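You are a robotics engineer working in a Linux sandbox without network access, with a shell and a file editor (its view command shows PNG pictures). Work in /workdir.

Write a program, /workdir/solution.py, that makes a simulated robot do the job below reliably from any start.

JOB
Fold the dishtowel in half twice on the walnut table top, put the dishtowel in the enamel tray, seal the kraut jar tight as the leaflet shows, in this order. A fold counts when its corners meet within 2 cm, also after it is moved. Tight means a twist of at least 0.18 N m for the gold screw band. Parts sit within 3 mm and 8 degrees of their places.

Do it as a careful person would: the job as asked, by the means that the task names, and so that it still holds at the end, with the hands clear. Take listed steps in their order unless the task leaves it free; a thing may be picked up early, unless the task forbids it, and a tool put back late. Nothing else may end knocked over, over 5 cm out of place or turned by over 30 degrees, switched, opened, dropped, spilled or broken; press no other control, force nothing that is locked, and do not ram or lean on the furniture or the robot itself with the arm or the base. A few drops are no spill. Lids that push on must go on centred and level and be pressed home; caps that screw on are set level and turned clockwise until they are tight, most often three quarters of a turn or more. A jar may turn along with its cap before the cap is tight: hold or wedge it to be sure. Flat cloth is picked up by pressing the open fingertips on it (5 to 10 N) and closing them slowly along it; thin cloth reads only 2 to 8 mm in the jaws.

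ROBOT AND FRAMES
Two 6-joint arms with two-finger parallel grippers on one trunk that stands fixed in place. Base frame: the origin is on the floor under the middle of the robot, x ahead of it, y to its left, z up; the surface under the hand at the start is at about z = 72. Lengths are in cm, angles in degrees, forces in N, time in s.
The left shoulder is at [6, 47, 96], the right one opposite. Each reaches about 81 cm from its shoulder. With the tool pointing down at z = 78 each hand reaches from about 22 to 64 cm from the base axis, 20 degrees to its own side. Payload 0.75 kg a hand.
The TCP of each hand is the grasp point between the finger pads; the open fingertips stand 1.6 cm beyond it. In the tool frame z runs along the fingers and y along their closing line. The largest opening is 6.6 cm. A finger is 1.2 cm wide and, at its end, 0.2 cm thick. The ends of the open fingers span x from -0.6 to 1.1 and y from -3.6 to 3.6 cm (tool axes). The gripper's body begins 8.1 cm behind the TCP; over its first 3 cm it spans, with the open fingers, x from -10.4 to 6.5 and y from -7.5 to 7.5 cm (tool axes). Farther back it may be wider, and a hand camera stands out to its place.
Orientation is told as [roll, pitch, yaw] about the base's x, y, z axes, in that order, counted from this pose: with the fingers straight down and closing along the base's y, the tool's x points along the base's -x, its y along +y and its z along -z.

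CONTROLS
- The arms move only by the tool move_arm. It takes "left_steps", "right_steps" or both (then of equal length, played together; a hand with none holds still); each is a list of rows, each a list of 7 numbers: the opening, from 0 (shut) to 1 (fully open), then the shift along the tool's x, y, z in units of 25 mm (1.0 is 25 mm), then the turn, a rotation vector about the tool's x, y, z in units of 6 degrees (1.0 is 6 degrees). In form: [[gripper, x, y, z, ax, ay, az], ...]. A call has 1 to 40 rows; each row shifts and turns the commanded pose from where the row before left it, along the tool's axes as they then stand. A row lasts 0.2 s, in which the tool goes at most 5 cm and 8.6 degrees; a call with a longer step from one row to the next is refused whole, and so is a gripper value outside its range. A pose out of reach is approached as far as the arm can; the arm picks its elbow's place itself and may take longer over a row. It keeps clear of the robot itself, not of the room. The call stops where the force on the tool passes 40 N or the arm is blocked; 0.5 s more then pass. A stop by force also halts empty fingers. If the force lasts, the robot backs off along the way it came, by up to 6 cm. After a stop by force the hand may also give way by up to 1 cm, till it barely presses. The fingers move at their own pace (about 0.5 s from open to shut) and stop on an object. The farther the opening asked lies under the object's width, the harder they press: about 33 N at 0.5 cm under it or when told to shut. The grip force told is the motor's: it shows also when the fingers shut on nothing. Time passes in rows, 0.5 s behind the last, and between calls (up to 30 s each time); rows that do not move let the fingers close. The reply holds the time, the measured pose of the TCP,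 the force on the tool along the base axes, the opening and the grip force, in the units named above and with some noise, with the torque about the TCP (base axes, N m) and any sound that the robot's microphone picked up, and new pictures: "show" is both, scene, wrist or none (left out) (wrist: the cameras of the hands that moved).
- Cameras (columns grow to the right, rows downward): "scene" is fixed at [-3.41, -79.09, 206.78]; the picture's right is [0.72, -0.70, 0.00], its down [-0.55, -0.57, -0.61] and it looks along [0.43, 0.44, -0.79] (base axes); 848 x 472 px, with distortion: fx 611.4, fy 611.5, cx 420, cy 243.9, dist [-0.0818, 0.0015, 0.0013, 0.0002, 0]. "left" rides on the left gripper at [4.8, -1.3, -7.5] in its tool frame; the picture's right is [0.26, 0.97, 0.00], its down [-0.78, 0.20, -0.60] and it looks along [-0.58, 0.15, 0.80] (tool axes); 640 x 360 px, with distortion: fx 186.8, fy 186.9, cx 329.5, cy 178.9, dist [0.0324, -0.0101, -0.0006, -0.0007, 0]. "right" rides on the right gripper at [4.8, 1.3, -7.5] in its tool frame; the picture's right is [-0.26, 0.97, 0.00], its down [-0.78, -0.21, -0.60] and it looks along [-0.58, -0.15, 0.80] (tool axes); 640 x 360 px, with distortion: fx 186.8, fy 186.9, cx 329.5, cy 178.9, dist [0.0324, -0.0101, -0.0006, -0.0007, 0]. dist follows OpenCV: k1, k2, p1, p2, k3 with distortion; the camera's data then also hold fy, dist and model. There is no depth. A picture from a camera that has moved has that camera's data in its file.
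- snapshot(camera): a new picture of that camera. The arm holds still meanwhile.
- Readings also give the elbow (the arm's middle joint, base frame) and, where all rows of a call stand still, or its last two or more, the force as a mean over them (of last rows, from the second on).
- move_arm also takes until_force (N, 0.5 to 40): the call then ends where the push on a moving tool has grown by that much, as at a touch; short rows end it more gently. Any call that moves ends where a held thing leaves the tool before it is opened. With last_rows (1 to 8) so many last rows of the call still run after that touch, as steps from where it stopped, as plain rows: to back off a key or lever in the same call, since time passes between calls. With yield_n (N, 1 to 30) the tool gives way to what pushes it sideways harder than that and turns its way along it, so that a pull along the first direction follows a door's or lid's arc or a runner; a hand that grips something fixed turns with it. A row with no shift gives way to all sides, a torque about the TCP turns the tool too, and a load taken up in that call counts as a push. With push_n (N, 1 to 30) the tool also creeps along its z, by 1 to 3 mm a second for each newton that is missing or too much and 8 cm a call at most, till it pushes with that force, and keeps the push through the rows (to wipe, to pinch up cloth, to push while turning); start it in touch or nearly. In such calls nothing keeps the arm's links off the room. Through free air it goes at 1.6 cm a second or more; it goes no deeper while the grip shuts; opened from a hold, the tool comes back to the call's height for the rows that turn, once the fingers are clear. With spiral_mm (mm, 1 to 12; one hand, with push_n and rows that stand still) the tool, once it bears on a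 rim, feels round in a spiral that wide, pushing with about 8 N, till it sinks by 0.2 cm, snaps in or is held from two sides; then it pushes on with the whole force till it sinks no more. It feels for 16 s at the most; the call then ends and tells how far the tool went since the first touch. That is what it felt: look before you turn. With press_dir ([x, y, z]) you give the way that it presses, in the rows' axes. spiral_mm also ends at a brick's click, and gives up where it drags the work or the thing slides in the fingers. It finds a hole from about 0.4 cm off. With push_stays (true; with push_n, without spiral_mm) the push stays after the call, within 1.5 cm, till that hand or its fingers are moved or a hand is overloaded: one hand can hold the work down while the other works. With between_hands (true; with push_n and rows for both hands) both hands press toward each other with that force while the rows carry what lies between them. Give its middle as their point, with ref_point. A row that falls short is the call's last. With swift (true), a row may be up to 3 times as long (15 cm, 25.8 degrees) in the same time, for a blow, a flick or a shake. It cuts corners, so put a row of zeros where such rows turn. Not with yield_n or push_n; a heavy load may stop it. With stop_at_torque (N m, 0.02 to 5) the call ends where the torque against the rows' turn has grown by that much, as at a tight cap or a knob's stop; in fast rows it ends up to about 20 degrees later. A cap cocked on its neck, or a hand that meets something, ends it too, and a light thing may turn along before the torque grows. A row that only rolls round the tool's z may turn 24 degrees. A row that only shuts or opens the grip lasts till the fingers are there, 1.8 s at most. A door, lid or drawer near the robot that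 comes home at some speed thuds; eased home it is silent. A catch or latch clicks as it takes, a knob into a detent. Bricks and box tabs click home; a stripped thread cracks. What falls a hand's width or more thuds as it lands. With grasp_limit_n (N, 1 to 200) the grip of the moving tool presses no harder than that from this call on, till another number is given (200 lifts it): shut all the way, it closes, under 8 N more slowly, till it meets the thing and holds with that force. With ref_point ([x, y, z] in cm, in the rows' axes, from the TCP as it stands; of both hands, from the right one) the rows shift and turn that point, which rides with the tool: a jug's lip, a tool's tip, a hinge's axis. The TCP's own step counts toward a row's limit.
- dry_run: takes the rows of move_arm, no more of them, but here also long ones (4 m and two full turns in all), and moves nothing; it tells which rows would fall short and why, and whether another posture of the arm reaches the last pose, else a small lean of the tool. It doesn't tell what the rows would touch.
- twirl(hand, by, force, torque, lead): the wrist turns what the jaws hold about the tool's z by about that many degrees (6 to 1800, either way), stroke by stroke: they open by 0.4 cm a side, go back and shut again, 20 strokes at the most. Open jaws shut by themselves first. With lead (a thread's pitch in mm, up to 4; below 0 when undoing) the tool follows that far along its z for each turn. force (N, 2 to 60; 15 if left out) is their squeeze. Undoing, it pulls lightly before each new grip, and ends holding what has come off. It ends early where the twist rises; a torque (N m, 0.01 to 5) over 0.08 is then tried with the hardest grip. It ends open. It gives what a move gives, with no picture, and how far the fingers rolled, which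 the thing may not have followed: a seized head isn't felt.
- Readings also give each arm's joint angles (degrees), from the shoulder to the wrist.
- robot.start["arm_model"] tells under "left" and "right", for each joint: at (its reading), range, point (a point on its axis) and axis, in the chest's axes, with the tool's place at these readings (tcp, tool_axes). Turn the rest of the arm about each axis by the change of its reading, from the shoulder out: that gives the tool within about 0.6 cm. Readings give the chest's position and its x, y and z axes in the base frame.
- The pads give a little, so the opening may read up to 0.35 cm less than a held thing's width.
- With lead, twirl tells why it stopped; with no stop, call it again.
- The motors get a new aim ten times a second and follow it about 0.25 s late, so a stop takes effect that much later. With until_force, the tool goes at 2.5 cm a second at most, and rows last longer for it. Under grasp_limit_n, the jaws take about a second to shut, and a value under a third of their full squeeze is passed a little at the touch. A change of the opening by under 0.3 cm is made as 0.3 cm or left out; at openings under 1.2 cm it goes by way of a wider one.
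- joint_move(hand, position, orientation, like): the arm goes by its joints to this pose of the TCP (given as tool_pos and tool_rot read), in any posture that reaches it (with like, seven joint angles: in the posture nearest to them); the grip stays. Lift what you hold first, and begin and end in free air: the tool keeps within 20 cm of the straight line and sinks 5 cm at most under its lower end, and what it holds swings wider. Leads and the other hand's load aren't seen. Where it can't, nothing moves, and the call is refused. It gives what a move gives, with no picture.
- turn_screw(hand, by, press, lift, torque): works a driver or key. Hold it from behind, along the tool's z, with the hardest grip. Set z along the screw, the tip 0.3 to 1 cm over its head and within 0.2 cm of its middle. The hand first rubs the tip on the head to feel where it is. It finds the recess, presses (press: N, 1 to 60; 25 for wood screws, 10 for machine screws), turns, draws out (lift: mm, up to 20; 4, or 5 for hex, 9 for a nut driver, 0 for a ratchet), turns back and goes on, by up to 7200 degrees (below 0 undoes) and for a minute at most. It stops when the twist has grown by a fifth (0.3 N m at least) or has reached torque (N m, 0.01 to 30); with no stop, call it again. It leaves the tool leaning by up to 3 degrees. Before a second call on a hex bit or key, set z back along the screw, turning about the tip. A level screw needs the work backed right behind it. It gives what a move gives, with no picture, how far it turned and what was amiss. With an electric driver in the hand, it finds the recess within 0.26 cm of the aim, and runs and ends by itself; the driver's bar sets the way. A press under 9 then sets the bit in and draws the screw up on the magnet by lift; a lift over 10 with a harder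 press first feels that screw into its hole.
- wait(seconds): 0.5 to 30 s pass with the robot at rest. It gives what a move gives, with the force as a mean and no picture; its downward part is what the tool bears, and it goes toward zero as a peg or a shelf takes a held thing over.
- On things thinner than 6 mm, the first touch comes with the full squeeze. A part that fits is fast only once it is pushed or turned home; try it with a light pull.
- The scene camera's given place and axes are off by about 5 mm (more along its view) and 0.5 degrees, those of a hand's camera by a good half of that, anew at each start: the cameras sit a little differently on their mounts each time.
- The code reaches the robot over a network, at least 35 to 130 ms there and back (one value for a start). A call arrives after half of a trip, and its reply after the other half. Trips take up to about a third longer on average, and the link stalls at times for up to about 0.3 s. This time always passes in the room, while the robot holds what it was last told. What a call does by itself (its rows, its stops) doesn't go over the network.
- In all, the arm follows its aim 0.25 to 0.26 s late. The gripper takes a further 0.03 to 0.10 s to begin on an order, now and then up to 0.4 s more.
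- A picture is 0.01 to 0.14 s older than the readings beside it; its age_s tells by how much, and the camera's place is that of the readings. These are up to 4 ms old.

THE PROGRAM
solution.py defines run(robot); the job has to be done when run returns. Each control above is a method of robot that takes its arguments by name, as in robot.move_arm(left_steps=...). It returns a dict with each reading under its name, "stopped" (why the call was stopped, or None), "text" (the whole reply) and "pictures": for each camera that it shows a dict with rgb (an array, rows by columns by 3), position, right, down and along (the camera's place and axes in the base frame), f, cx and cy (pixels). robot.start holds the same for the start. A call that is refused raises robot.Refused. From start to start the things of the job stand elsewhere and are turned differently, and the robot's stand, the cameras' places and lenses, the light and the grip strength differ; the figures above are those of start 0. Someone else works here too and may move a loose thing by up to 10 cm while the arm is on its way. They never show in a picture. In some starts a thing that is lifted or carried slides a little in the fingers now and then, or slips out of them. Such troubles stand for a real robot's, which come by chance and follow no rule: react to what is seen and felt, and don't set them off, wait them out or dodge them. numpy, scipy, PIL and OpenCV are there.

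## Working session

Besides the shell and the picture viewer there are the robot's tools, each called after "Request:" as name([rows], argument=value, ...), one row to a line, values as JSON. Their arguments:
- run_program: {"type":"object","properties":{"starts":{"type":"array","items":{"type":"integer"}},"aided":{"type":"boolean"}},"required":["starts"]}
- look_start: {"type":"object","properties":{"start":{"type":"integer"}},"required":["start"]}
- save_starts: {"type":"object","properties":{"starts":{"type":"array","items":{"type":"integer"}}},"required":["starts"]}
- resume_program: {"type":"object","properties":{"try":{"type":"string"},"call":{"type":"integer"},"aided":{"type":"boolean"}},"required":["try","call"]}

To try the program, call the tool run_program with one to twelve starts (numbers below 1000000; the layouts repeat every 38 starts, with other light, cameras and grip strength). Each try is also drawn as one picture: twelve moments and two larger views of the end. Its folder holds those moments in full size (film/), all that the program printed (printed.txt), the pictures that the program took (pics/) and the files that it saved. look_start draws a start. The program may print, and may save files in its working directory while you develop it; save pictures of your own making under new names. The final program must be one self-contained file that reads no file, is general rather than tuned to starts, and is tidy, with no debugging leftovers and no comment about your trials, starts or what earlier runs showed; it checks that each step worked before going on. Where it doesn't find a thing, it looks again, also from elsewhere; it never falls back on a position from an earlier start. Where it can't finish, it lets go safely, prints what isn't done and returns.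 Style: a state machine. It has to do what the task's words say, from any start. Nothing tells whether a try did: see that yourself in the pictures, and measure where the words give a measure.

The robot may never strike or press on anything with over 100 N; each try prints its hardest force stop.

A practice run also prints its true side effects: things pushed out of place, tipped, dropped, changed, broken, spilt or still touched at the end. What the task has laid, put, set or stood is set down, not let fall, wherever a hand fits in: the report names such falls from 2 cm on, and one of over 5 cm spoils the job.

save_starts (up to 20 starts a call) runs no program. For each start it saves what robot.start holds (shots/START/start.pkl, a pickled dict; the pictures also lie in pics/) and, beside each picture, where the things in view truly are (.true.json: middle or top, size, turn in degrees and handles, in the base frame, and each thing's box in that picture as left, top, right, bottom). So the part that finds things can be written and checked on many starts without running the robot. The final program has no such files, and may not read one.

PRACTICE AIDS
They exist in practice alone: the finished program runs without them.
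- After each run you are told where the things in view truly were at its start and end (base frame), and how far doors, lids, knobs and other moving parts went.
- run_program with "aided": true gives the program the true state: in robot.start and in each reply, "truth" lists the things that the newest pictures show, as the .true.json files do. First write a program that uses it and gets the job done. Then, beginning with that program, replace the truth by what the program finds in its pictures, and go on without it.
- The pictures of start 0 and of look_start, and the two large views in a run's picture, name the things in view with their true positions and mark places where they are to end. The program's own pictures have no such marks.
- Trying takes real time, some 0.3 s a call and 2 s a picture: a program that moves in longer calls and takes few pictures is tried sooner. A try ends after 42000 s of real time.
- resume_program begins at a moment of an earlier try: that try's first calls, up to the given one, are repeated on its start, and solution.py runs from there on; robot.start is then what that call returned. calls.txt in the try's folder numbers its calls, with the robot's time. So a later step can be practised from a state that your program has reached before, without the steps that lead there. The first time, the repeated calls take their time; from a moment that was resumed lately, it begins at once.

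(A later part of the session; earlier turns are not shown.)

```bash
cd /workdir && cat src/a_base.py src/b_view.py
```

```text
"""Fold a dishtowel twice, lay it in the tray, and seal the kraut jar with its airlock lid.

Lengths are in cm and angles in degrees. A pose is a pair (position, axes as columns).
"""
import functools
import itertools

import cv2
import numpy as np
from scipy import ndimage, optimize, sparse

X, Y, UP = np.eye(3)
TABLE = 72.0
FINGER = 1.6        # from the TCP to the fingertips
JAWS = 6.6          # largest opening
JOINTS = [0, 1, 3, 4, 5, 6]
POINTING_DOWN = np.diag([-1.0, 1.0, -1.0])
FINGER_SECTIONS = np.array([        # corners of a finger's cross sections, from its inner face
    [[-half, 0, z], [half, 0, z], [half, thick, z], [-half, thick, z]]
    for z, half, thick in ((1.6, 0.62, 0.25), (0, 0.9, 0.8), (-2.8, 1.5, 2.2), (-3.8, 2.2, 4.0), (-8, 2.4, 4.3))])


class Trouble(Exception):
    """A step did not work."""


# ---------------------------------------------------------------- geometry

def norm(v):
    return np.linalg.norm(v, axis=-1)


def unit(v):
    v = np.asarray(v, float)
    return v / np.maximum(norm(v), 1e-12)[..., None]


def turn(vector):
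    """Rotation matrix of a rotation vector."""
    return cv2.Rodrigues(np.radians(np.asarray(vector, float)))[0]


def turn_of(matrix):
    """Rotation vector of a rotation matrix."""
    half = (matrix - matrix.T)[[2, 0, 1], [1, 2, 0]] / 2
    cosine = (np.trace(matrix) - 1) / 2
    if cosine < -0.99:
        return np.degrees(cv2.Rodrigues(np.ascontiguousarray(matrix))[0].ravel())
    return unit(half) * np.degrees(np.arctan2(norm(half), cosine))


def angle(a, b):
    return np.degrees(np.arccos(np.clip(np.sum(unit(a) * unit(b), -1), -1, 1)))


def swing(a, b):
    """The smallest rotation that takes direction a to direction b."""
    return turn(unit(np.cross(a, b) + 1e-9 * Y) * angle(a, b))


def bearing(v):
    return np.degrees(np.arctan2(v[1], v[0]))


def toward(heading):
    return turn(UP * heading) @ X


def wrap(degrees, period=360):
    return (degrees + period / 2) % period - period / 2


def at_height(point, z):
    return np.array([point[0], point[1], z], float)


def tool_axes(heading, tilt=0.0, roll=0.0):
    """Fingers down with the camera behind them, then tipped forward along the heading."""
    return turn(UP * heading) @ turn(-Y * tilt) @ turn(X * roll) @ POINTING_DOWN


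def grid(low, high, step, z):
    """Points over a rectangle of the plane at height z, x along the rows and y along the columns."""
    xs, ys = (np.arange(low[k], high[k], step) for k in (0, 1))
    return np.stack(np.meshgrid(xs, ys, [z], indexing="ij"), -1)[:, :, 0]


def box_distance(beyond):
    """Signed distance from a box, given how far points lie beyond its faces."""
    return norm(np.maximum(beyond, 0)) + np.minimum(beyond.max(-1), 0)


def raised(pose, height):
    return pose[0] + UP * height, pose[1]


def cross_matrix(v):
    return np.cross(np.eye(3), v[..., None, :])


# ---------------------------------------------------------------- arms

class Arm:
    """Kinematics of one arm, with its calibration and an estimate of its joints' friction.

    A joint moves only once its command leads it by more than its friction holds. The lead
    needed is the middle of that dead band plus or minus its half width; both are tracked.
    """

    STIFFNESS = np.array([300.0, 300, 300, 60, 60, 60])     # N cm per degree
    HALF_BAND = np.array([0.16, 0.0, 0.45, 0.18, 0.25, 0.16])
    FINE_GAIN = np.array([4.0, 22, 6, 2, 2.5, 1.5])         # lead per degree still to go

    def __init__(self, name, reading):
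        self.name = name
        model = reading["arm_model"][name]
        chest = np.round(reading["chest position"], 1)
        self.home = np.array(model["at"])[JOINTS]
        self.limits = np.array(model["range"])[JOINTS]
        self.pivots = np.array(model["point"])[JOINTS] + chest
        self.hinges = unit(np.array(model["axis"])[JOINTS])
        self.tool = np.array(model["tcp"]) + chest, turn(turn_of(np.array(model["tool_axes"]).T))
        self.shoulder = self.pivots[1]
        self.hand = np.sign(self.hinges[0, 2])          # the arms are mirror images
        self.wrist_length = norm(self.tool[0] - self.pivots[4])
        self.span = norm(self.pivots[2] - self.shoulder) + norm(self.pivots[4] - self.pivots[2])
        self.offsets, self.sag, self.white = np.zeros(6), np.zeros(6), np.ones(3)
        self.band = np.zeros((6, 2))
        self.band_doubt = np.tile(np.diag([0.5, 0.04]) ** 2, (6, 1, 1))
        self.read(reading)
        self.opening = self.width
        self.forget_command()
        camera = reading["pictures"][name]
        position, axes = self.command
        self.mount = (axes.T @ (camera["position"] - position), axes.T @ camera_axes(camera))

    def forward(self, q):
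        """Tool pose and Jacobian (per degree) for joint angles q."""
        axes, shift, hinges, pivots = np.eye(3), np.zeros(3), [], []
        for hinge, pivot, change in zip(self.hinges, self.pivots, q - self.home):
            hinges.append(axes @ hinge)
            pivots.append(axes @ pivot + shift)
            step = turn(hinge * change)
            shift = shift + axes @ (pivot - step @ pivot)
            axes = axes @ step
        position, hinges = axes @ self.tool[0] + shift, np.array(hinges)
        levers = np.radians(np.cross(hinges, position - np.array(pivots)))
        return position, axes @ self.tool[1], np.vstack([levers.T, hinges.T])

    def inverse(self, position, axes, q):
        for _ in range(60):
            p, r, jacobian = self.forward(q)
            error = np.r_[position - p, turn_of(axes @ r.T)]
            if np.abs(error).max() < 1e-3:
                break
            step = np.linalg.solve(jacobian.T @ jacobian + 1e-5 * np.eye(6), jacobian.T @ error)
            q = q + step * min(1, 15 / np.abs(step).max())
        return q

    def levers(self, q):
        """Lever of the hand's weight about each joint."""
        _, axes, jacobian = self.forward(q)
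        return -np.degrees(jacobian[2]) + np.cross(jacobian[3:].T, 11 * axes[:, 2])[:, 2]

    def true_pose(self, q):
        return self.forward(q + self.offsets + self.sag * self.levers(q))[:2]

    def joints_for(self, position, axes, near=None):
        """Joint readings at which the tool truly has this pose."""
        if near is None:
            near = np.array([0.0, 15, 90, 0, 70, 0])
            near[0] = self.hand * bearing(position - self.wrist_length * axes[:, 2] - self.shoulder)
            upright = swing(axes[:, 2], -UP) @ axes
            near[5] = wrap(near[0] - self.hand * bearing(-upright[:, 0]))
        q = self.inverse(position, axes, near + self.offsets) - self.offsets
        return q - self.sag * self.levers(q)

    def stretch(self, position, axes):
        """How much the arm lacks of being straight."""
        return self.span - norm(position - self.wrist_length * axes[:, 2] - self.shoulder)

    def reaches(self, position, axes, spare=2.5):
        if self.stretch(position, axes) < spare:
            return False
        q = self.joints_for(position, axes)
        return bool(np.all((q > self.limits[:, 0] + 4) & (q < self.limits[:, 1] - 4)) and abs(q[3]) < 110 and q[4] > 18
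                    and norm(self.true_pose(q)[0] - position) < 0.1)

    @property
    def pose(self):
        return self.true_pose(self.q)

    def camera_pose(self, q):
        position, axes = self.true_pose(q)
        return position + axes @ self.mount[0], axes @ self.mount[1]

    def read(self, reading):
        """Take the joint angles, refined by the tool's pose, whose position has finer digits."""
        roll, pitch, yaw = reading[self.name + "_tool_rot"]
        q = np.array(reading[self.name + "_joint angles"])[JOINTS]
        position, axes, jacobian = self.forward(q)
        error = np.r_[reading[self.name + "_tool_pos"] - position, turn_of(tool_axes(yaw, -pitch, roll) @ axes.T)]
        weighted = jacobian.T * [25, 25, 25, 1, 1, 1]
        self.q = q + np.linalg.solve(weighted @ jacobian + np.eye(6), weighted @ error)
        self.width = reading[self.name + "_gripper_width"]
        self.force = np.array(reading.get(self.name + "_mean force", reading[self.name + "_wrist_force"]))
        self.torque = np.array(reading[self.name + "_wrist_torque"])

    def forget_command(self):
        """The robot has made the measured pose its commanded one."""
        self.aim = self.q.copy()
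        self.command = self.forward(self.aim)[:2]
        self.goal, self.push = self.pose, np.zeros(3)
        self.band[:, 0] = 0
        self.band_doubt[:, 0, :] = self.band_doubt[:, :, 0] = 0
        self.band_doubt[:, 0, 0] = 0.3 ** 2

    def dead_band(self, q):
        load = max(self.levers(q)[1], 10)
        middle = self.band[:, 0] + [0, 0.4 - 0.026 * load, 0.05, 0, -0.05, 0]
        half = self.band[:, 1] + self.HALF_BAND + [0, 0.026 * load, 0, 0, 0, 0]
        return middle, np.maximum(half, 0.03)

    def learn_friction(self, before):
        """Kalman update of the dead bands after a move through free air."""
        middle, half = self.dead_band(self.q)
        travel = min(norm(self.q - before), 40)
        self.band_doubt += np.diag([0.04 + 0.008 * travel, 0.001 * travel]) ** 2
        for j in np.flatnonzero(np.abs(self.stroke) > 0.25):
            row = np.array([1, np.sign(self.stroke[j])])
            surprise = self.farthest[j] - self.q[j] - row[1] * half[j] - middle[j]
            gain = self.band_doubt[j] @ row / (row @ self.band_doubt[j] @ row + 0.08 ** 2)
            self.band[j] += gain * surprise
            self.band_doubt[j] -= np.outer(gain, row @ self.band_doubt[j])
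        self.band[:, 0] += 0.5 * (np.abs(self.stroke) <= 0.25) * np.clip(self.wanted - self.q, -0.15, 0.15)

    def error(self):
        """How far the fingers are from their goal."""
        (p0, r0), (p1, r1) = self.pose, self.goal
        return norm(p1 - p0) + 2 * np.radians(norm(turn_of(r0.T @ r1)))

    def split_turn(self, pose):
        """The turn from the goal to a pose, as a swing and a spin that the wrist's range allows."""
        whole, spin = self.goal[1].T @ pose[1], 0.0
        if norm(turn_of(whole)) > (45 if abs(self.q[5]) < 125 else 8):
            spin = self.hand * (self.joints_for(*pose)[5] - self.joints_for(*self.goal)[5])
        return turn_of(whole @ turn(-UP * spin)), spin

    def turn_to(self, pose):
        rest, spin = self.split_turn(pose)
        return norm(rest + UP * spin)

    def path(self, pose, count):
        """Poses on the straight way from the goal to a pose, which becomes the goal."""
        (p0, r0), (p1, r1) = self.goal, pose
        rest, spin = self.split_turn(pose)
        self.goal = np.array(p1, float), r1
        return [(p0 + (p1 - p0) * t, r0 @ turn(rest * t) @ turn(UP * spin * t))
                for t in np.arange(1, count + 1) / count]

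    def row_toward(self, aim, opening):
        """The longest allowed row toward these joint angles."""
        self.aim = aim
        position, axes, _ = self.forward(aim)
        shift = self.command[1].T @ (position - self.command[0])
        spin = turn_of(self.command[1].T @ axes)
        share = 1 / max(1, norm(shift) / 4.9, norm(spin) / 8.5)
        self.arrived = share == 1
        self.command = self.command[0] + self.command[1] @ shift * share, self.command[1] @ turn(spin * share)
        return [float(np.clip(opening / JAWS, 0, 1)), *(shift * share / 2.5).tolist(), *(spin * share / 6).tolist()]

    def rows(self, poses, openings, pushes):
        """Rows that lead each joint by its friction, and by what makes the tool push as asked."""
        rows, q = [], self.q
        self.wanted, self.stroke = self.q, np.zeros(6)
        for pose, opening, push in zip(poses, openings, pushes):
            q = self.joints_for(*pose, q)
            step = q - self.wanted
            self.stroke = np.where(step * self.stroke < -1e-4, 0, self.stroke) + step
            self.wanted = q
            middle, half = self.dead_band(q)
            lead = middle + half * np.tanh(self.FINE_GAIN * self.stroke / half)
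            lead += np.degrees(self.forward(q)[2][:3].T @ push) / self.STIFFNESS
            rows.append(self.row_toward(q + lead, opening))
        while not self.arrived:
            rows.append(self.row_toward(self.aim, self.opening))
        self.farthest = self.aim
        return rows

    def stirring_rows(self, point, shift, radius, phase):
        """Rows that shift a point of the tool and swing it out and back in a level spiral.

        The motion comes mostly from the wrist, so that the big joints keep pressing down.
        """
        position, _, jacobian = self.forward(self.q)
        ease = np.array([0.3, 0, 0.1, 1, 1, 0])
        motion = jacobian[:3] + np.radians(np.cross(jacobian[3:].T, point - position)).T
        joints = ease[:, None] * np.linalg.pinv(motion * ease)
        centre = self.aim + joints @ shift
        offsets = [radius * np.sin(np.pi * step / 18) ** 0.6 * toward(phase + 55 * step) for step in range(1, 18)]
        return [self.row_toward(centre + joints @ offset, self.opening) for offset in offsets + [np.zeros(3)]]

    def rolling_rows(self, degrees, pace):
        """Rows that turn the last joint alone, clockwise as seen from behind the hand."""
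        count, spin = int(np.ceil(abs(degrees) / pace)), turn(UP * degrees)
        self.command, self.goal = (self.command[0], self.command[1] @ spin), (self.goal[0], self.goal[1] @ spin)
        self.aim = self.inverse(*self.command, self.aim + np.eye(6)[5] * self.hand * degrees)
        return [[float(self.opening / JAWS), 0, 0, 0, 0, 0, float(degrees / count / 6)]] * count

    def resting_row(self):
        """A row that takes the lead off the joints, which would else creep on."""
        return self.row_toward(self.wanted + self.dead_band(self.wanted)[0], self.opening)


# ---------------------------------------------------------------- pictures and calibration

COLOURS = {
    "weight": (120, 140, 178), "gasket": (215, 92, 45), "lid": (222, 220, 214), "band": (190, 155, 55),
    "bung": (30, 29, 29), "chamber": (168, 200, 226), "bell": (55, 135, 72), "cap": (210, 48, 42),
    "jar": (118, 136, 104), "board": (212, 175, 118), "towel": (55, 112, 116), "wood": (104, 70, 56),
}


@functools.cache
def colour_table():
    """For every colour, the chances of the materials, each seen in shade, light and glare."""
    def tone(rgb):
        level = np.log(rgb + 14.0)
        return np.stack([(level[..., 0] - level[..., 1]) / 0.06, (level[..., 2] - level[..., 1]) / 0.05,
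                         level.mean(-1) / 0.16], -1).astype(np.float32)

    cube = tone(np.indices((52, 52, 52)).reshape(3, -1).T * 5 + 2)
    table = []
    for name, colour in COLOURS.items():
        glares = {"bung": (0, 0.01, 0.03), "wood": (0, 0.02, 0.05, 0.12, 0.3, 0.7)}.get(name, (0, 0.01, 0.04, 0.12, 0.3))
        looks = [np.minimum(gain * (np.divide(colour, 255) ** 2.2 * light + glare), 1) ** (1 / 2.2) * 255
                 for gain in (0.6, 1, 1.8, 3) for light in (0.2, 0.5, 1) for glare in glares]
        chance = sum((1 + np.sum((cube - look) ** 2, 1) / 4) ** -4 for look in tone(np.array(looks)))
        table.append(chance / len(looks) * (3 if name == "wood" else 1))
    return dict(zip(COLOURS, (table / (np.sum(table, 0) + 1e-5)).reshape(-1, 52, 52, 52).astype(np.float32)))


def camera_axes(picture):
    u, _, vt = np.linalg.svd(np.array([picture["right"], picture["down"], picture["along"]]).T)
    return u @ vt


class View:
    """A picture with the true pose of its camera."""

    def __init__(self, picture, arm=None):
        self.rgb = np.ascontiguousarray(picture["rgb"])
        self.size = np.array(self.rgb.shape[1::-1])
        self.lens = np.array([[picture["f"], 0, picture["cx"]],
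                              [0, picture.get("fy", picture["f"]), picture["cy"]], [0, 0, 1.0]])
        self.distortion = np.array(picture.get("dist", np.zeros(5)), float)
        self.eye, self.axes = np.array(picture["position"], float), camera_axes(picture)
        self.arm = arm
        self.open = np.ones(self.rgb.shape[:2], np.uint8)       # where no finger is in the way
        if arm:
            self.q, self.width = arm.q.copy(), arm.width
            self.locate()

    def locate(self):
        self.tool = self.arm.true_pose(self.q)
        self.eye, self.axes = self.arm.camera_pose(self.q)
        self.open[:] = 1
        for side in (1, -1):
            self.mask_finger(self.tool, self.width, side)

    def mask_finger(self, tool, width, side):
        corners = (FINGER_SECTIONS + Y * width / 2) * [1, side, 1] @ tool[1].T + tool[0]
        for piece in zip(corners, corners[1:]):
            self.mask(np.vstack(piece))

    def mask(self, points):
        outline = cv2.convexHull(np.clip(self.project(points), -3000, 3000).astype(np.int32))
        cv2.fillConvexPoly(self.open, outline, 0)
        cv2.polylines(self.open, [outline], True, 0, 4)

    def project(self, points):
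        local = (points - self.eye) @ self.axes
        depth = np.maximum(local[..., 2], 0.1 * norm(local) + 1e-6)
        x, y = local[..., 0] / depth, local[..., 1] / depth
        k1, k2, p1, p2, k3 = self.distortion
        r = np.minimum(x * x + y * y, 4.5)
        radial = 1 + r * (k1 + r * (k2 + r * k3))
        bent = np.stack([x * radial + 2 * p1 * x * y + p2 * (r + 2 * x * x),
                         y * radial + 2 * p2 * x * y + p1 * (r + 2 * y * y)], -1)
        return bent * np.diag(self.lens)[:2] + self.lens[:2, 2]

    def flow(self, points):
        """How the points move in the picture for a shift along each axis."""
        return (self.project(points + 0.01 * np.eye(3)[:, None]) - self.project(points)) / 0.01

    def rays(self, pixels):
        pixels = np.asarray(pixels, float)
        flat = cv2.undistortPointsIter(pixels.reshape(-1, 1, 2), self.lens, self.distortion,
                                       None, None, (3, 20, 1e-6)).reshape(pixels.shape)
        return unit(np.concatenate([flat, np.ones_like(flat[..., :1])], -1) @ self.axes.T)

    def on_plane(self, pixels, z):
        rays = self.rays(pixels)
        return self.eye + rays * (z - self.eye[2]) / np.minimum(rays[..., 2:], -1e-3)

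    def shows(self, pixels, margin=2):
        column, row = np.moveaxis(np.clip(pixels, 0, self.size - 1).astype(int), -1, 0)
        return np.all((pixels > margin) & (pixels < self.size - 1 - margin), -1) & (self.open[row, column] > 0)

    def tones(self):
        """The picture with its shadows lifted, for finding edges."""
        return 255 * (cv2.GaussianBlur(self.rgb.astype(np.float32), (0, 0), 0.6) / 255) ** 0.7

    def slopes(self):
        """The structure tensor of the tones."""
        dx, dy = (cv2.Sobel(self.tones, -1, k, 1 - k) / 8 for k in (1, 0))
        return np.stack([(a * b).sum(-1) for a, b in ((dx, dx), (dx, dy), (dy, dy))], -1)

    def normals(self, points, tangents):
        pixels = self.project(points)
        return pixels, unit(self.project(points + 0.01 * tangents) - pixels)[..., ::-1] * [-1, 1]

    def edginess(self, pixels, normals):
        """From 0 to 1, how clear an edge with this normal is at each pixel."""
        xx, xy, yy = np.moveaxis(self.sample(pixels, self.slopes), -1, 0)
        across = xx * normals[..., 0] ** 2 + 2 * xy * normals[..., 0] * normals[..., 1] + yy * normals[..., 1] ** 2
        strength = np.maximum(np.sqrt(np.maximum(across, 0)) - 1.5 * np.sqrt(np.maximum(xx + yy - across, 0)), 0)
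        return strength / (strength + 5)

    def nearest_edges(self, pixels, normals, reach):
        """How far along its normal the nearest clear edge lies from each pixel, and its weight."""
        steps = np.arange(-reach - 1, reach + 1.01, 0.5)
        lines = pixels[:, None] + steps[:, None] * normals[:, None]
        profile = sum(self.sample(lines + side * normals[:, None, ::-1] * [-1, 1], self.tones) for side in (-1, 0, 1))
        slope = norm(profile[:, 2:] - profile[:, :-2]) / 3
        before, here, after = slope[:, :-2], slope[:, 1:-1], slope[:, 2:]
        merit = (here > before) * (here >= after) * np.sqrt(here) * np.exp(-0.5 * (steps[2:-2] / reach) ** 2)
        best = np.arange(len(pixels)), merit.argmax(1)
        bend = np.minimum(before[best] - 2 * here[best] + after[best], -1e-6)
        offset = steps[2:-2][best[1]] + np.clip(0.25 * (before[best] - after[best]) / bend, -0.5, 0.5)
        return offset, (merit[best] > 0) * np.clip((here[best] - 2) / 15, 0, 1)

    def shades(self):
        balanced = cv2.GaussianBlur(self.rgb, (0, 0), 0.8) / self.arm.white
        return tuple(np.moveaxis(np.minimum(balanced / 5, 51).astype(np.uint8), -1, 0))

    def likeness(self, material):
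        return colour_table()[material][self.shades]

    def sample(self, pixels, image=None):
        image = np.asarray(self.rgb if image is None else image, np.float32)
        grid = pixels.astype(np.float32).reshape(len(pixels), -1, 2)
        values = cv2.remap(image, grid, None, cv2.INTER_LINEAR, borderMode=cv2.BORDER_REPLICATE)
        return values.reshape(pixels.shape[:-1] + image.shape[2:])


def balance_white(arm, views):
    """The grey fingers tell the camera's colour cast."""
    pixels = np.vstack([view.rgb[view.open == 0][::7] for view in views if view.arm is arm]).astype(float)
    pixels = pixels[(pixels.min(1) > 40) & (pixels.max(1) < 235)]
    cast = np.median(pixels / pixels[:, 1:2], 0) / [1.01, 1, 0.98]
    arm.white = cast / cast.max()


def from_above(views, points, material):
    """How much the views agree that the points are of this material, and how well they are seen."""
    total, seen = np.zeros((2,) + points.shape[:-1])
    for view in views:
        pixels, reach = view.project(points), view.eye - points
        weight = view.shows(pixels) * np.maximum(unit(reach)[..., 2], 0) ** 2 * 20 / norm(reach)
        total += weight * view.sample(pixels, view.likeness(material))
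        seen += weight
    return total / (seen + 1e-3), seen


def feature_tracks(views):
    """Features seen in three or more views, as arrays of view, feature, ray in camera axes and colour."""
    sift = cv2.SIFT_create(1500, 3, 0.012, 15)
    pixels, looks, rays = [], [], []
    for view in views:
        grey = (255 * (cv2.cvtColor(view.rgb, cv2.COLOR_RGB2GRAY) / 255) ** 0.6).astype(np.uint8)
        keys, look = sift.detectAndCompute(grey, None)
        pixels.append(np.array([key.pt for key in keys]) - 0.25)
        looks.append(np.sqrt(look / look.sum(1, keepdims=True)))
        rays.append(view.rays(pixels[-1]))
    local = [ray @ view.axes for ray, view in zip(rays, views)]
    first = np.cumsum([0] + [len(p) for p in pixels])
    links = []
    for a, b in zip(*np.tril_indices(len(views), -1)):
        if views[a].axes[:, 2] @ views[b].axes[:, 2] < 0.3:
            continue
        likeness = looks[a] @ looks[b].T
        i, j = np.arange(len(likeness)), likeness.argmax(1)
        best, keep = likeness[i, j], likeness.argmax(0)[j] == i
        likeness[i, j] = 0
        keep &= 1 - best < 0.7 * (1 - likeness.max(1))
        keep &= norm(pixels[a] - pixels[b][j]) > 3
        epipolar = np.cross(rays[a], unit(views[b].eye - views[a].eye))
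        keep &= np.abs(np.sum(unit(epipolar) * rays[b][j], 1)) < 0.2
        i, j = i[keep], j[keep]
        if len(i) < 14:
            continue
        _, agree = cv2.findEssentialMat(local[a][i, :2] / local[a][i, 2:], local[b][j, :2] / local[b][j, 2:],
                                        np.eye(3), cv2.RANSAC, 0.999, 0.005)
        if agree is not None and np.count_nonzero(agree) >= 12:
            links.append(np.c_[i + first[a], j + first[b]][agree.ravel() > 0])
    if not links:
        raise Trouble("the hand cameras see nothing to calibrate on")
    graph = sparse.coo_matrix((np.ones(sum(map(len, links))), tuple(np.vstack(links).T)), (first[-1],) * 2)
    label = sparse.csgraph.connected_components(graph, directed=False)[1]
    keep = np.bincount(label)[label] >= 3
    seen_in = np.repeat(np.arange(len(views)), np.diff(first))
    colours = np.vstack([view.sample(p, cv2.blur(view.rgb, (5, 5))) for view, p in zip(views, pixels)])
    return seen_in[keep], np.unique(label[keep], return_inverse=True)[1], np.vstack(local)[keep], colours[keep]


def calibrate(arms, views):
    """Fit joint offsets, sag and camera mounts by bundle adjustment; returns the features that agree with it."""
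    seen_in, feature, local, colours = feature_tracks(views)
    mounts = [arm.mount for arm in arms]
    expected = np.tile(np.r_[np.zeros(12), 0.003, 0.002, 0.03], len(arms))
    spread = np.tile(np.r_[1, 1, 1, 2.5, 2.5, 2.5, [0.35] * 6, 0.001, 0.001, 0.01], len(arms))

    def cameras(values):
        for arm, mount, v in zip(arms, mounts, values.reshape(len(arms), -1)):
            arm.offsets, arm.sag = v[:6], np.array([0, v[12], v[13], v[14], v[14], 0])
            arm.mount = mount[0] + v[6:9], turn(v[9:12]) @ mount[1]
        poses = [view.arm.camera_pose(view.q) for view in views]
        return np.array([p[0] for p in poses]), np.array([p[1] for p in poses])

    def summed(terms, index):
        total = np.zeros((index.max() + 1,) + terms.shape[1:])
        np.add.at(total, index, terms)
        return total

    red, green, blue = summed(colours, feature).T
    wood, cloth = (red > 1.2 * green) & (red < 2.2 * green) & (green < 1.5 * blue), green > 1.6 * red
    values = expected.copy()
    eyes, axes = cameras(values)
    rays = np.einsum("nij,nj->ni", axes[seen_in], local)
    across = np.eye(3) * 1.0003 - rays[:, :, None] * rays[:, None]
    points = np.linalg.solve(summed(across, feature),
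                             summed(across @ (eyes[seen_in] + 60 * rays)[..., None], feature))[..., 0]
    for step in range(45):
        if step % 5 == 0:
            moves = []
            for nudge in np.eye(len(values)) * 1e-3:
                e, a = cameras(values + nudge)
                moves.append(np.c_[e - eyes, np.radians([turn_of(r) for r in a @ axes.transpose(0, 2, 1)])])
            moves = np.stack(moves, -1) / 1e-3
        rays = np.einsum("nij,nj->ni", axes[seen_in], local)
        reach = points[feature] - eyes[seen_in]
        miss = unit(reach) - rays
        scale = max(0.002, 0.06 * 0.87 ** step)
        weight = (1 / (1 + (norm(miss) / scale) ** 2) ** 2 / 0.004 ** 2)[:, None, None]
        by_point = (np.eye(3) - unit(reach)[:, :, None] * unit(reach)[:, None]) / norm(reach)[:, None, None]
        by_value = np.concatenate([-by_point, cross_matrix(rays)], 2) @ moves[seen_in]
        normal = summed(weight * by_point @ by_point, feature)
        normal += np.eye(3) / (0.3 * norm(points - eyes.mean(0)))[:, None, None] ** 2
        pull = summed(weight * by_point @ miss[..., None], feature)
        if step >= 25:
            height = points[:, 2] - TABLE - 0.2 * cloth
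            on_table = (wood | cloth) / 0.1 ** 2 / (1 + (height / max(0.15, 0.6 * 0.9 ** (step - 25))) ** 2) ** 2
            normal[:, 2, 2] += on_table
            pull[:, 2, 0] += on_table * height
        coupling, inverse = summed(weight * by_point @ by_value, feature), np.linalg.inv(normal)
        weighted, eliminated = (weight * by_value).reshape(-1, len(values)), (inverse @ coupling)
        system = (weighted.T @ by_value.reshape(weighted.shape) + np.diag(spread ** -2.0)
                  - coupling.reshape(-1, len(values)).T @ eliminated.reshape(-1, len(values)))
        slope = (weighted.T @ miss.ravel() + (values - expected) / spread ** 2
                 - eliminated.reshape(-1, len(values)).T @ pull.ravel())
        change = -np.linalg.solve(system, slope)
        points -= (inverse @ pull)[..., 0] + eliminated @ change
        values = values + change
        eyes, axes = cameras(values)
    for view in views:
        view.locate()
    calibrate.debug = values, points, np.linalg.inv(system), len(miss) #DEV
    return points[(summed(1.0 * (norm(miss) < 0.004), feature) >= 3) & (np.trace(inverse, 0, 1, 2) < 1)]
```

```bash
cd /workdir && cat src/c_rig.py src/e_scene.py
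```

```text
# ---------------------------------------------------------------- moving

class Rig:
    """The robot, moved in true poses."""

    def __init__(self, robot):
        self.robot = robot
        self.left, self.right = self.arms = [Arm(name, robot.start) for name in ("left", "right")]
        self.stopped = None

    def call(self, control, **arguments):
        reply = getattr(self.robot, control)(**arguments)
        if "left_tool_pos" in reply:
            for arm in self.arms:
                arm.read(reply)
        return reply

    def look(self, arm):
        return View(self.call("snapshot", camera=arm.name)["pictures"][arm.name], arm)

    def move(self, plans, speed=14.0, free=True, still=0, may_stop=False, **options):
        """Lead each arm in plans through its list of poses, all in step. Returns the reply.

        A pose may carry two more items: the opening to arrive with, and the force to push with.
        With free set the hands are taken to touch nothing, so that their lag tells of friction.
        """
        tracks = {arm: ([], [], []) for arm in plans}
        for stage in zip(*plans.values()):
            stage = [(way[:2], arm.opening if len(way) < 3 or way[2] is None else way[2], way[3] if len(way) > 3 else 0 * UP)
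                     for arm, way in zip(plans, stage)]
            count = int(np.ceil(max(max(norm(pose[0] - arm.goal[0]) / (0.2 * speed), norm(push - arm.push) / 4,
                                        arm.turn_to(pose) / min(6.5, 0.5 * speed + 1), 1)
                                    for arm, (pose, _, push) in zip(plans, stage))))
            for arm, (pose, opening, push) in zip(plans, stage):
                poses, openings, pushes = tracks[arm]
                poses.extend(arm.path(pose, count))
                openings.extend(np.linspace(arm.opening, opening, count + 1)[1:])
                pushes.extend(np.linspace(arm.push, push, count + 1)[1:])
                arm.opening, arm.push = opening, push
        before = {arm: arm.q for arm in plans}
        rows = {arm: arm.rows(*track) for arm, track in tracks.items()}
        total = max(map(len, rows.values())) + still
        for arm, listed in rows.items():
            listed.extend([[listed[-1][0]] + [0] * 6] * (total - len(listed)))
            if free and still:
                listed.append(arm.resting_row())
        total += bool(free and still)
        show = options.pop("show", None)
        for part in np.array_split(np.arange(total), -(-total // 40)):
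            if show and part[-1] == total - 1:
                options["show"] = show
            reply = self.play({arm: [listed[i] for i in part] for arm, listed in rows.items()}, **options)
            if self.stopped:
                break
        if free and not self.stopped:
            for arm in plans:
                arm.learn_friction(before[arm])
        if self.stopped and not may_stop:
            raise Trouble("a move was cut short: " + self.stopped)
        return reply

    def move_and_look(self, plans, **options):
        pictures = self.move(plans, still=1, show="wrist", **options)["pictures"]
        return [View(pictures[arm.name], arm) for arm in plans]

    def play(self, rows, **options):
        """Play ready-made rows for some arms."""
        reply = self.call("move_arm", **{arm.name + "_steps": listed for arm, listed in rows.items()}, **options)
        self.stopped = reply["stopped"] or next((key for key in reply if "out of reach" in key), None)
        if self.stopped:
            for arm in rows:
                arm.forget_command()
        return reply

    def grip(self, arms, *openings, **options):
        """Take the fingers through these openings while the hands stay as they are."""
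        for arm in arms:
            arm.opening = openings[-1]
        return self.play({arm: [[float(opening / JAWS)] + [0] * 6 for opening in openings] for arm in arms}, **options)

    def roll(self, arm, degrees, pace=20, **options):
        return self.play({arm: arm.rolling_rows(degrees, pace)}, **options)

    def settle(self, arms, within=0.05, tries=6):
        """Correct the hands until they are at their goals. Returns the largest error left."""
        for attempt in range(tries + 1):
            errors = [arm.error() for arm in arms]
            off = [arm for arm, error in zip(arms, errors) if error > within]
            if not off or attempt == tries:
                return max(errors)
            self.move({arm: [arm.goal] for arm in off}, still=1)


CALIBRATION_POSES = [       # of the left hand: x, y, z, heading, tilt, roll
    (33, 16, 98, -25, 15, 0), (38, 15, 91, -40, 15, 10), (46, 16, 89, -50, 5, -10), (48, 20, 90, -10, 5, -14),
    (42, 22, 95, 0, 25, 0), (32, 24, 91, 15, 10, 14), (29, 34, 97, 5, 28, 0), (32, 42, 90, -15, 5, -14),
    (38, 48, 96, -30, 25, 8), (48, 46, 90, -65, 8, 14), (52, 38, 92, -40, 15, -8), (46, 36, 102, -5, 25, 0),
    (44, 32, 90, 35, 5, 0), (38, 28, 100, -20, 5, 0),
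]


def survey(rig):
    """Take both hand cameras round the table and return their views."""
    views = []
    for x, y, z, heading, tilt, roll in CALIBRATION_POSES:
        views += rig.move_and_look({arm: [(np.array([x, side * y, z]), tool_axes(side * heading, tilt, side * roll), JAWS)]
                                    for arm, side in ((rig.left, 1), (rig.right, -1))})
    return views


# ---------------------------------------------------------------- the scene

HAND_BOXES = (      # rail, camera stand, camera and wrist, by opposite corners in the tool's frame
    ((-3, -8, -11.5), (3, 8, -7.7)), ((-10.9, -2.6, -13), (-3, 2.6, -8)),
    ((3, -3.2, -10.5), (6.7, 3.2, -6.4)), ((-3.5, -3.5, -23), (3.5, 3.5, -17)))
PARTS_AREA = (18, 0), (82, 66)
SURE = 0.45     # merit from which a body counts as seen


@functools.cache
def hand_points(opening):
    """Points on the hand in the tool's frame, and the gap that each has to keep."""
    body = []
    for low, high in HAND_BOXES:
        ticks = [np.linspace(a, b, int((b - a) / 2) + 2) for a, b in zip(low, high)]
        points = np.stack(np.meshgrid(*ticks), -1).reshape(-1, 3)
        body.append(points[np.any((points == low) | (points == high), 1)])
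    finger = np.vstack([np.linspace(a, b, 4, endpoint=False) for a, b in zip(FINGER_SECTIONS, FINGER_SECTIONS[1:])])
    finger = np.concatenate([finger, (finger + np.roll(finger, 1, 1)) / 2]).reshape(-1, 3) + Y * opening / 2
    points = np.vstack([finger, finger * [1, -1, 1]] + body)
    return points, np.interp(points[:, 2], [-6, FINGER], [0.8, 0.15])


class Box:
    def __init__(self, middle, size, axes=np.eye(3)):
        self.middle, self.half, self.axes = np.array(middle, float), np.array(size) / 2, axes

    def size(self):
        return norm(self.half)

    def distance(self, points):
        return box_distance(np.abs((points - self.middle) @ self.axes) - self.half)


def find_rectangle(views, material, size, z, area):
    """Middle, axes and contrast of the patch of a material that is most like a rectangle of this size."""
    points = grid(*area, 0.5, z)
    likeness = from_above(views, points, material)[0]
    span = np.ceil(np.hypot(*size) / 2) + 3
    offsets, found = grid((-span, -span), (span + 0.1, span + 0.1), 0.5, 0), []
    for heading in range(-90, 90, 2):
        beyond = (np.abs(offsets @ turn(UP * heading))[..., :2] - np.divide(size, 2)).max(-1)
        weights = np.clip(-2 * beyond, -1, 1) * np.exp(-np.abs(beyond) / 3) * (beyond < 3)
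        weights /= np.where(weights > 0, weights.clip(0).sum(), (-weights).clip(0).sum())
        contrast = cv2.filter2D(likeness, -1, weights, borderType=cv2.BORDER_CONSTANT)
        found.append((points.reshape(-1, 3)[contrast.argmax()], turn(UP * heading), contrast.max()))
    return max(found, key=lambda rectangle: rectangle[2])


def find_leaflet(features):
    """Boxes round the leaning leaflet and its foot, from the features that lie in its plane."""
    points = features[np.all((features > (52, -50, TABLE + 2)) & (features < (98, 50, TABLE + 27)), 1)]
    if len(points) < 12:
        raise Trouble("the leaflet is not to be seen")
    a, b, c = points[np.random.default_rng(0).integers(len(points), size=(3, 400))]
    normals = unit(np.cross(b - a, c - a))
    near = np.abs(normals @ points.T - np.sum(normals * a, 1)[:, None]) < 0.5
    points = points[near[np.argmax(near.sum(1) * (np.abs(normals[:, 0]) > 0.7))]]
    normal = np.linalg.svd(points - points.mean(0))[2][2]
    axes = turn(UP * bearing(normal * np.sign(normal[0])))
    sheet = axes @ turn(Y * 30)
    edges = np.percentile(points @ sheet[:, 1], (1, 99))
    middle = sheet @ [np.median(points @ sheet[:, 0]), edges.mean(), 0]
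    middle += sheet[:, 2] * (TABLE + 13.5 - middle[2]) / sheet[2, 2]
    width = 44 + abs(edges[1] - edges[0] - 40)
    return {"leaflet": Box(middle, (1.5, width, 32), sheet),
            "leaflet foot": Box(at_height(middle + 2 * axes[:, 0], TABLE), (21, width, 2), axes)}


class Scene:
    """Where the things are."""

    def __init__(self):
        self.bodies = {}
        self.boxes = {"trunk": Box((0, 0, 41), (35, 200, 83))}

    def others(self):
        return list(self.bodies.values())

    def gaps(self, points, without=()):
        """How far each point is from the nearest thing."""
        middle, gaps = points.mean(0), np.full(len(points), 12.0)
        span = norm(points - middle).max() + 4
        for name, thing in (self.bodies | self.boxes).items():
            if name not in without and norm(thing.middle - middle) < span + thing.size():
                gaps = np.minimum(gaps, thing.distance(points))
        return gaps

    def room(self, pose, opening, without=(), load=None):
        """The room that a hand and its load have to spare at a pose."""
        points, needs = hand_points(round(opening, 1))
        points = points @ pose[1].T + pose[0]
        if (over_table := np.min(points[:, 2] - TABLE - needs + needs.min())) < 0:
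            return over_table
        room = np.min(self.gaps(points, without) - needs)
        return min(room, self.gaps(load.carried(pose).hull(), without).min()) if load else room

    def search(self, name, views, area=PARTS_AREA, least=SURE - 0.15):
        """Look for a body in an area of the table and note it if it is there. Returns whether it is."""
        others = [body for body in self.others() if body.name != name]
        fits = [identify(name, spot, views, others) for spot in likely_spots(name, views, *area, 3)]
        for fit in fits:
            fit.merit -= 0.3 * any(body.distance(fit.middle) < 0 and body.merit > fit.merit for body in others)
        best = max(fits, key=lambda fit: fit.merit, default=None)
        if best and best.merit > least:
            self.bodies[name] = best
            return True
        return False

    def add_board(self, views):
        middle, axes, contrast = find_rectangle(views, "board", (19, 8), TABLE + 1, PARTS_AREA)
        if contrast < 0.15:
            raise Trouble("the parts board is not to be seen")
        gasket = self.bodies.get("gasket")
        along = axes[:, 0] * (np.sign((gasket.foot - middle) @ axes[:, 0]) if gasket else 1)
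        for name, shift, size in (("board", 0, (19.4, 8.4, 2)), ("peg", 6, (4.2, 4.2, 5.2)),
                                  ("bung holder", -0.7, (2.2, 2.2, 4)), ("chamber holder", -6.3, (2.8, 2.8, 6))):
            self.boxes[name] = Box(at_height(middle + shift * along, TABLE), size, axes)

    def add_tray(self, views):
        middle, axes, contrast = find_rectangle(views, "lid", (27, 22), TABLE + 2.5, ((20, -72), (84, -8)))
        if contrast < 0.08:
            raise Trouble("the tray is not to be seen")
        self.boxes["tray"] = Box(at_height(middle, TABLE), (27, 22, 5), axes)

    def mind_hand(self, pose):
        """Count the hand that holds still among the things."""
        for k, (low, high) in enumerate(HAND_BOXES + (((-2, -5.5, -8), (2, 5.5, FINGER)),)):
            self.boxes[f"hand {k}"] = Box(pose[0] + pose[1] @ np.add(low, high) / 2, np.subtract(high, low) + 1, pose[1])
```

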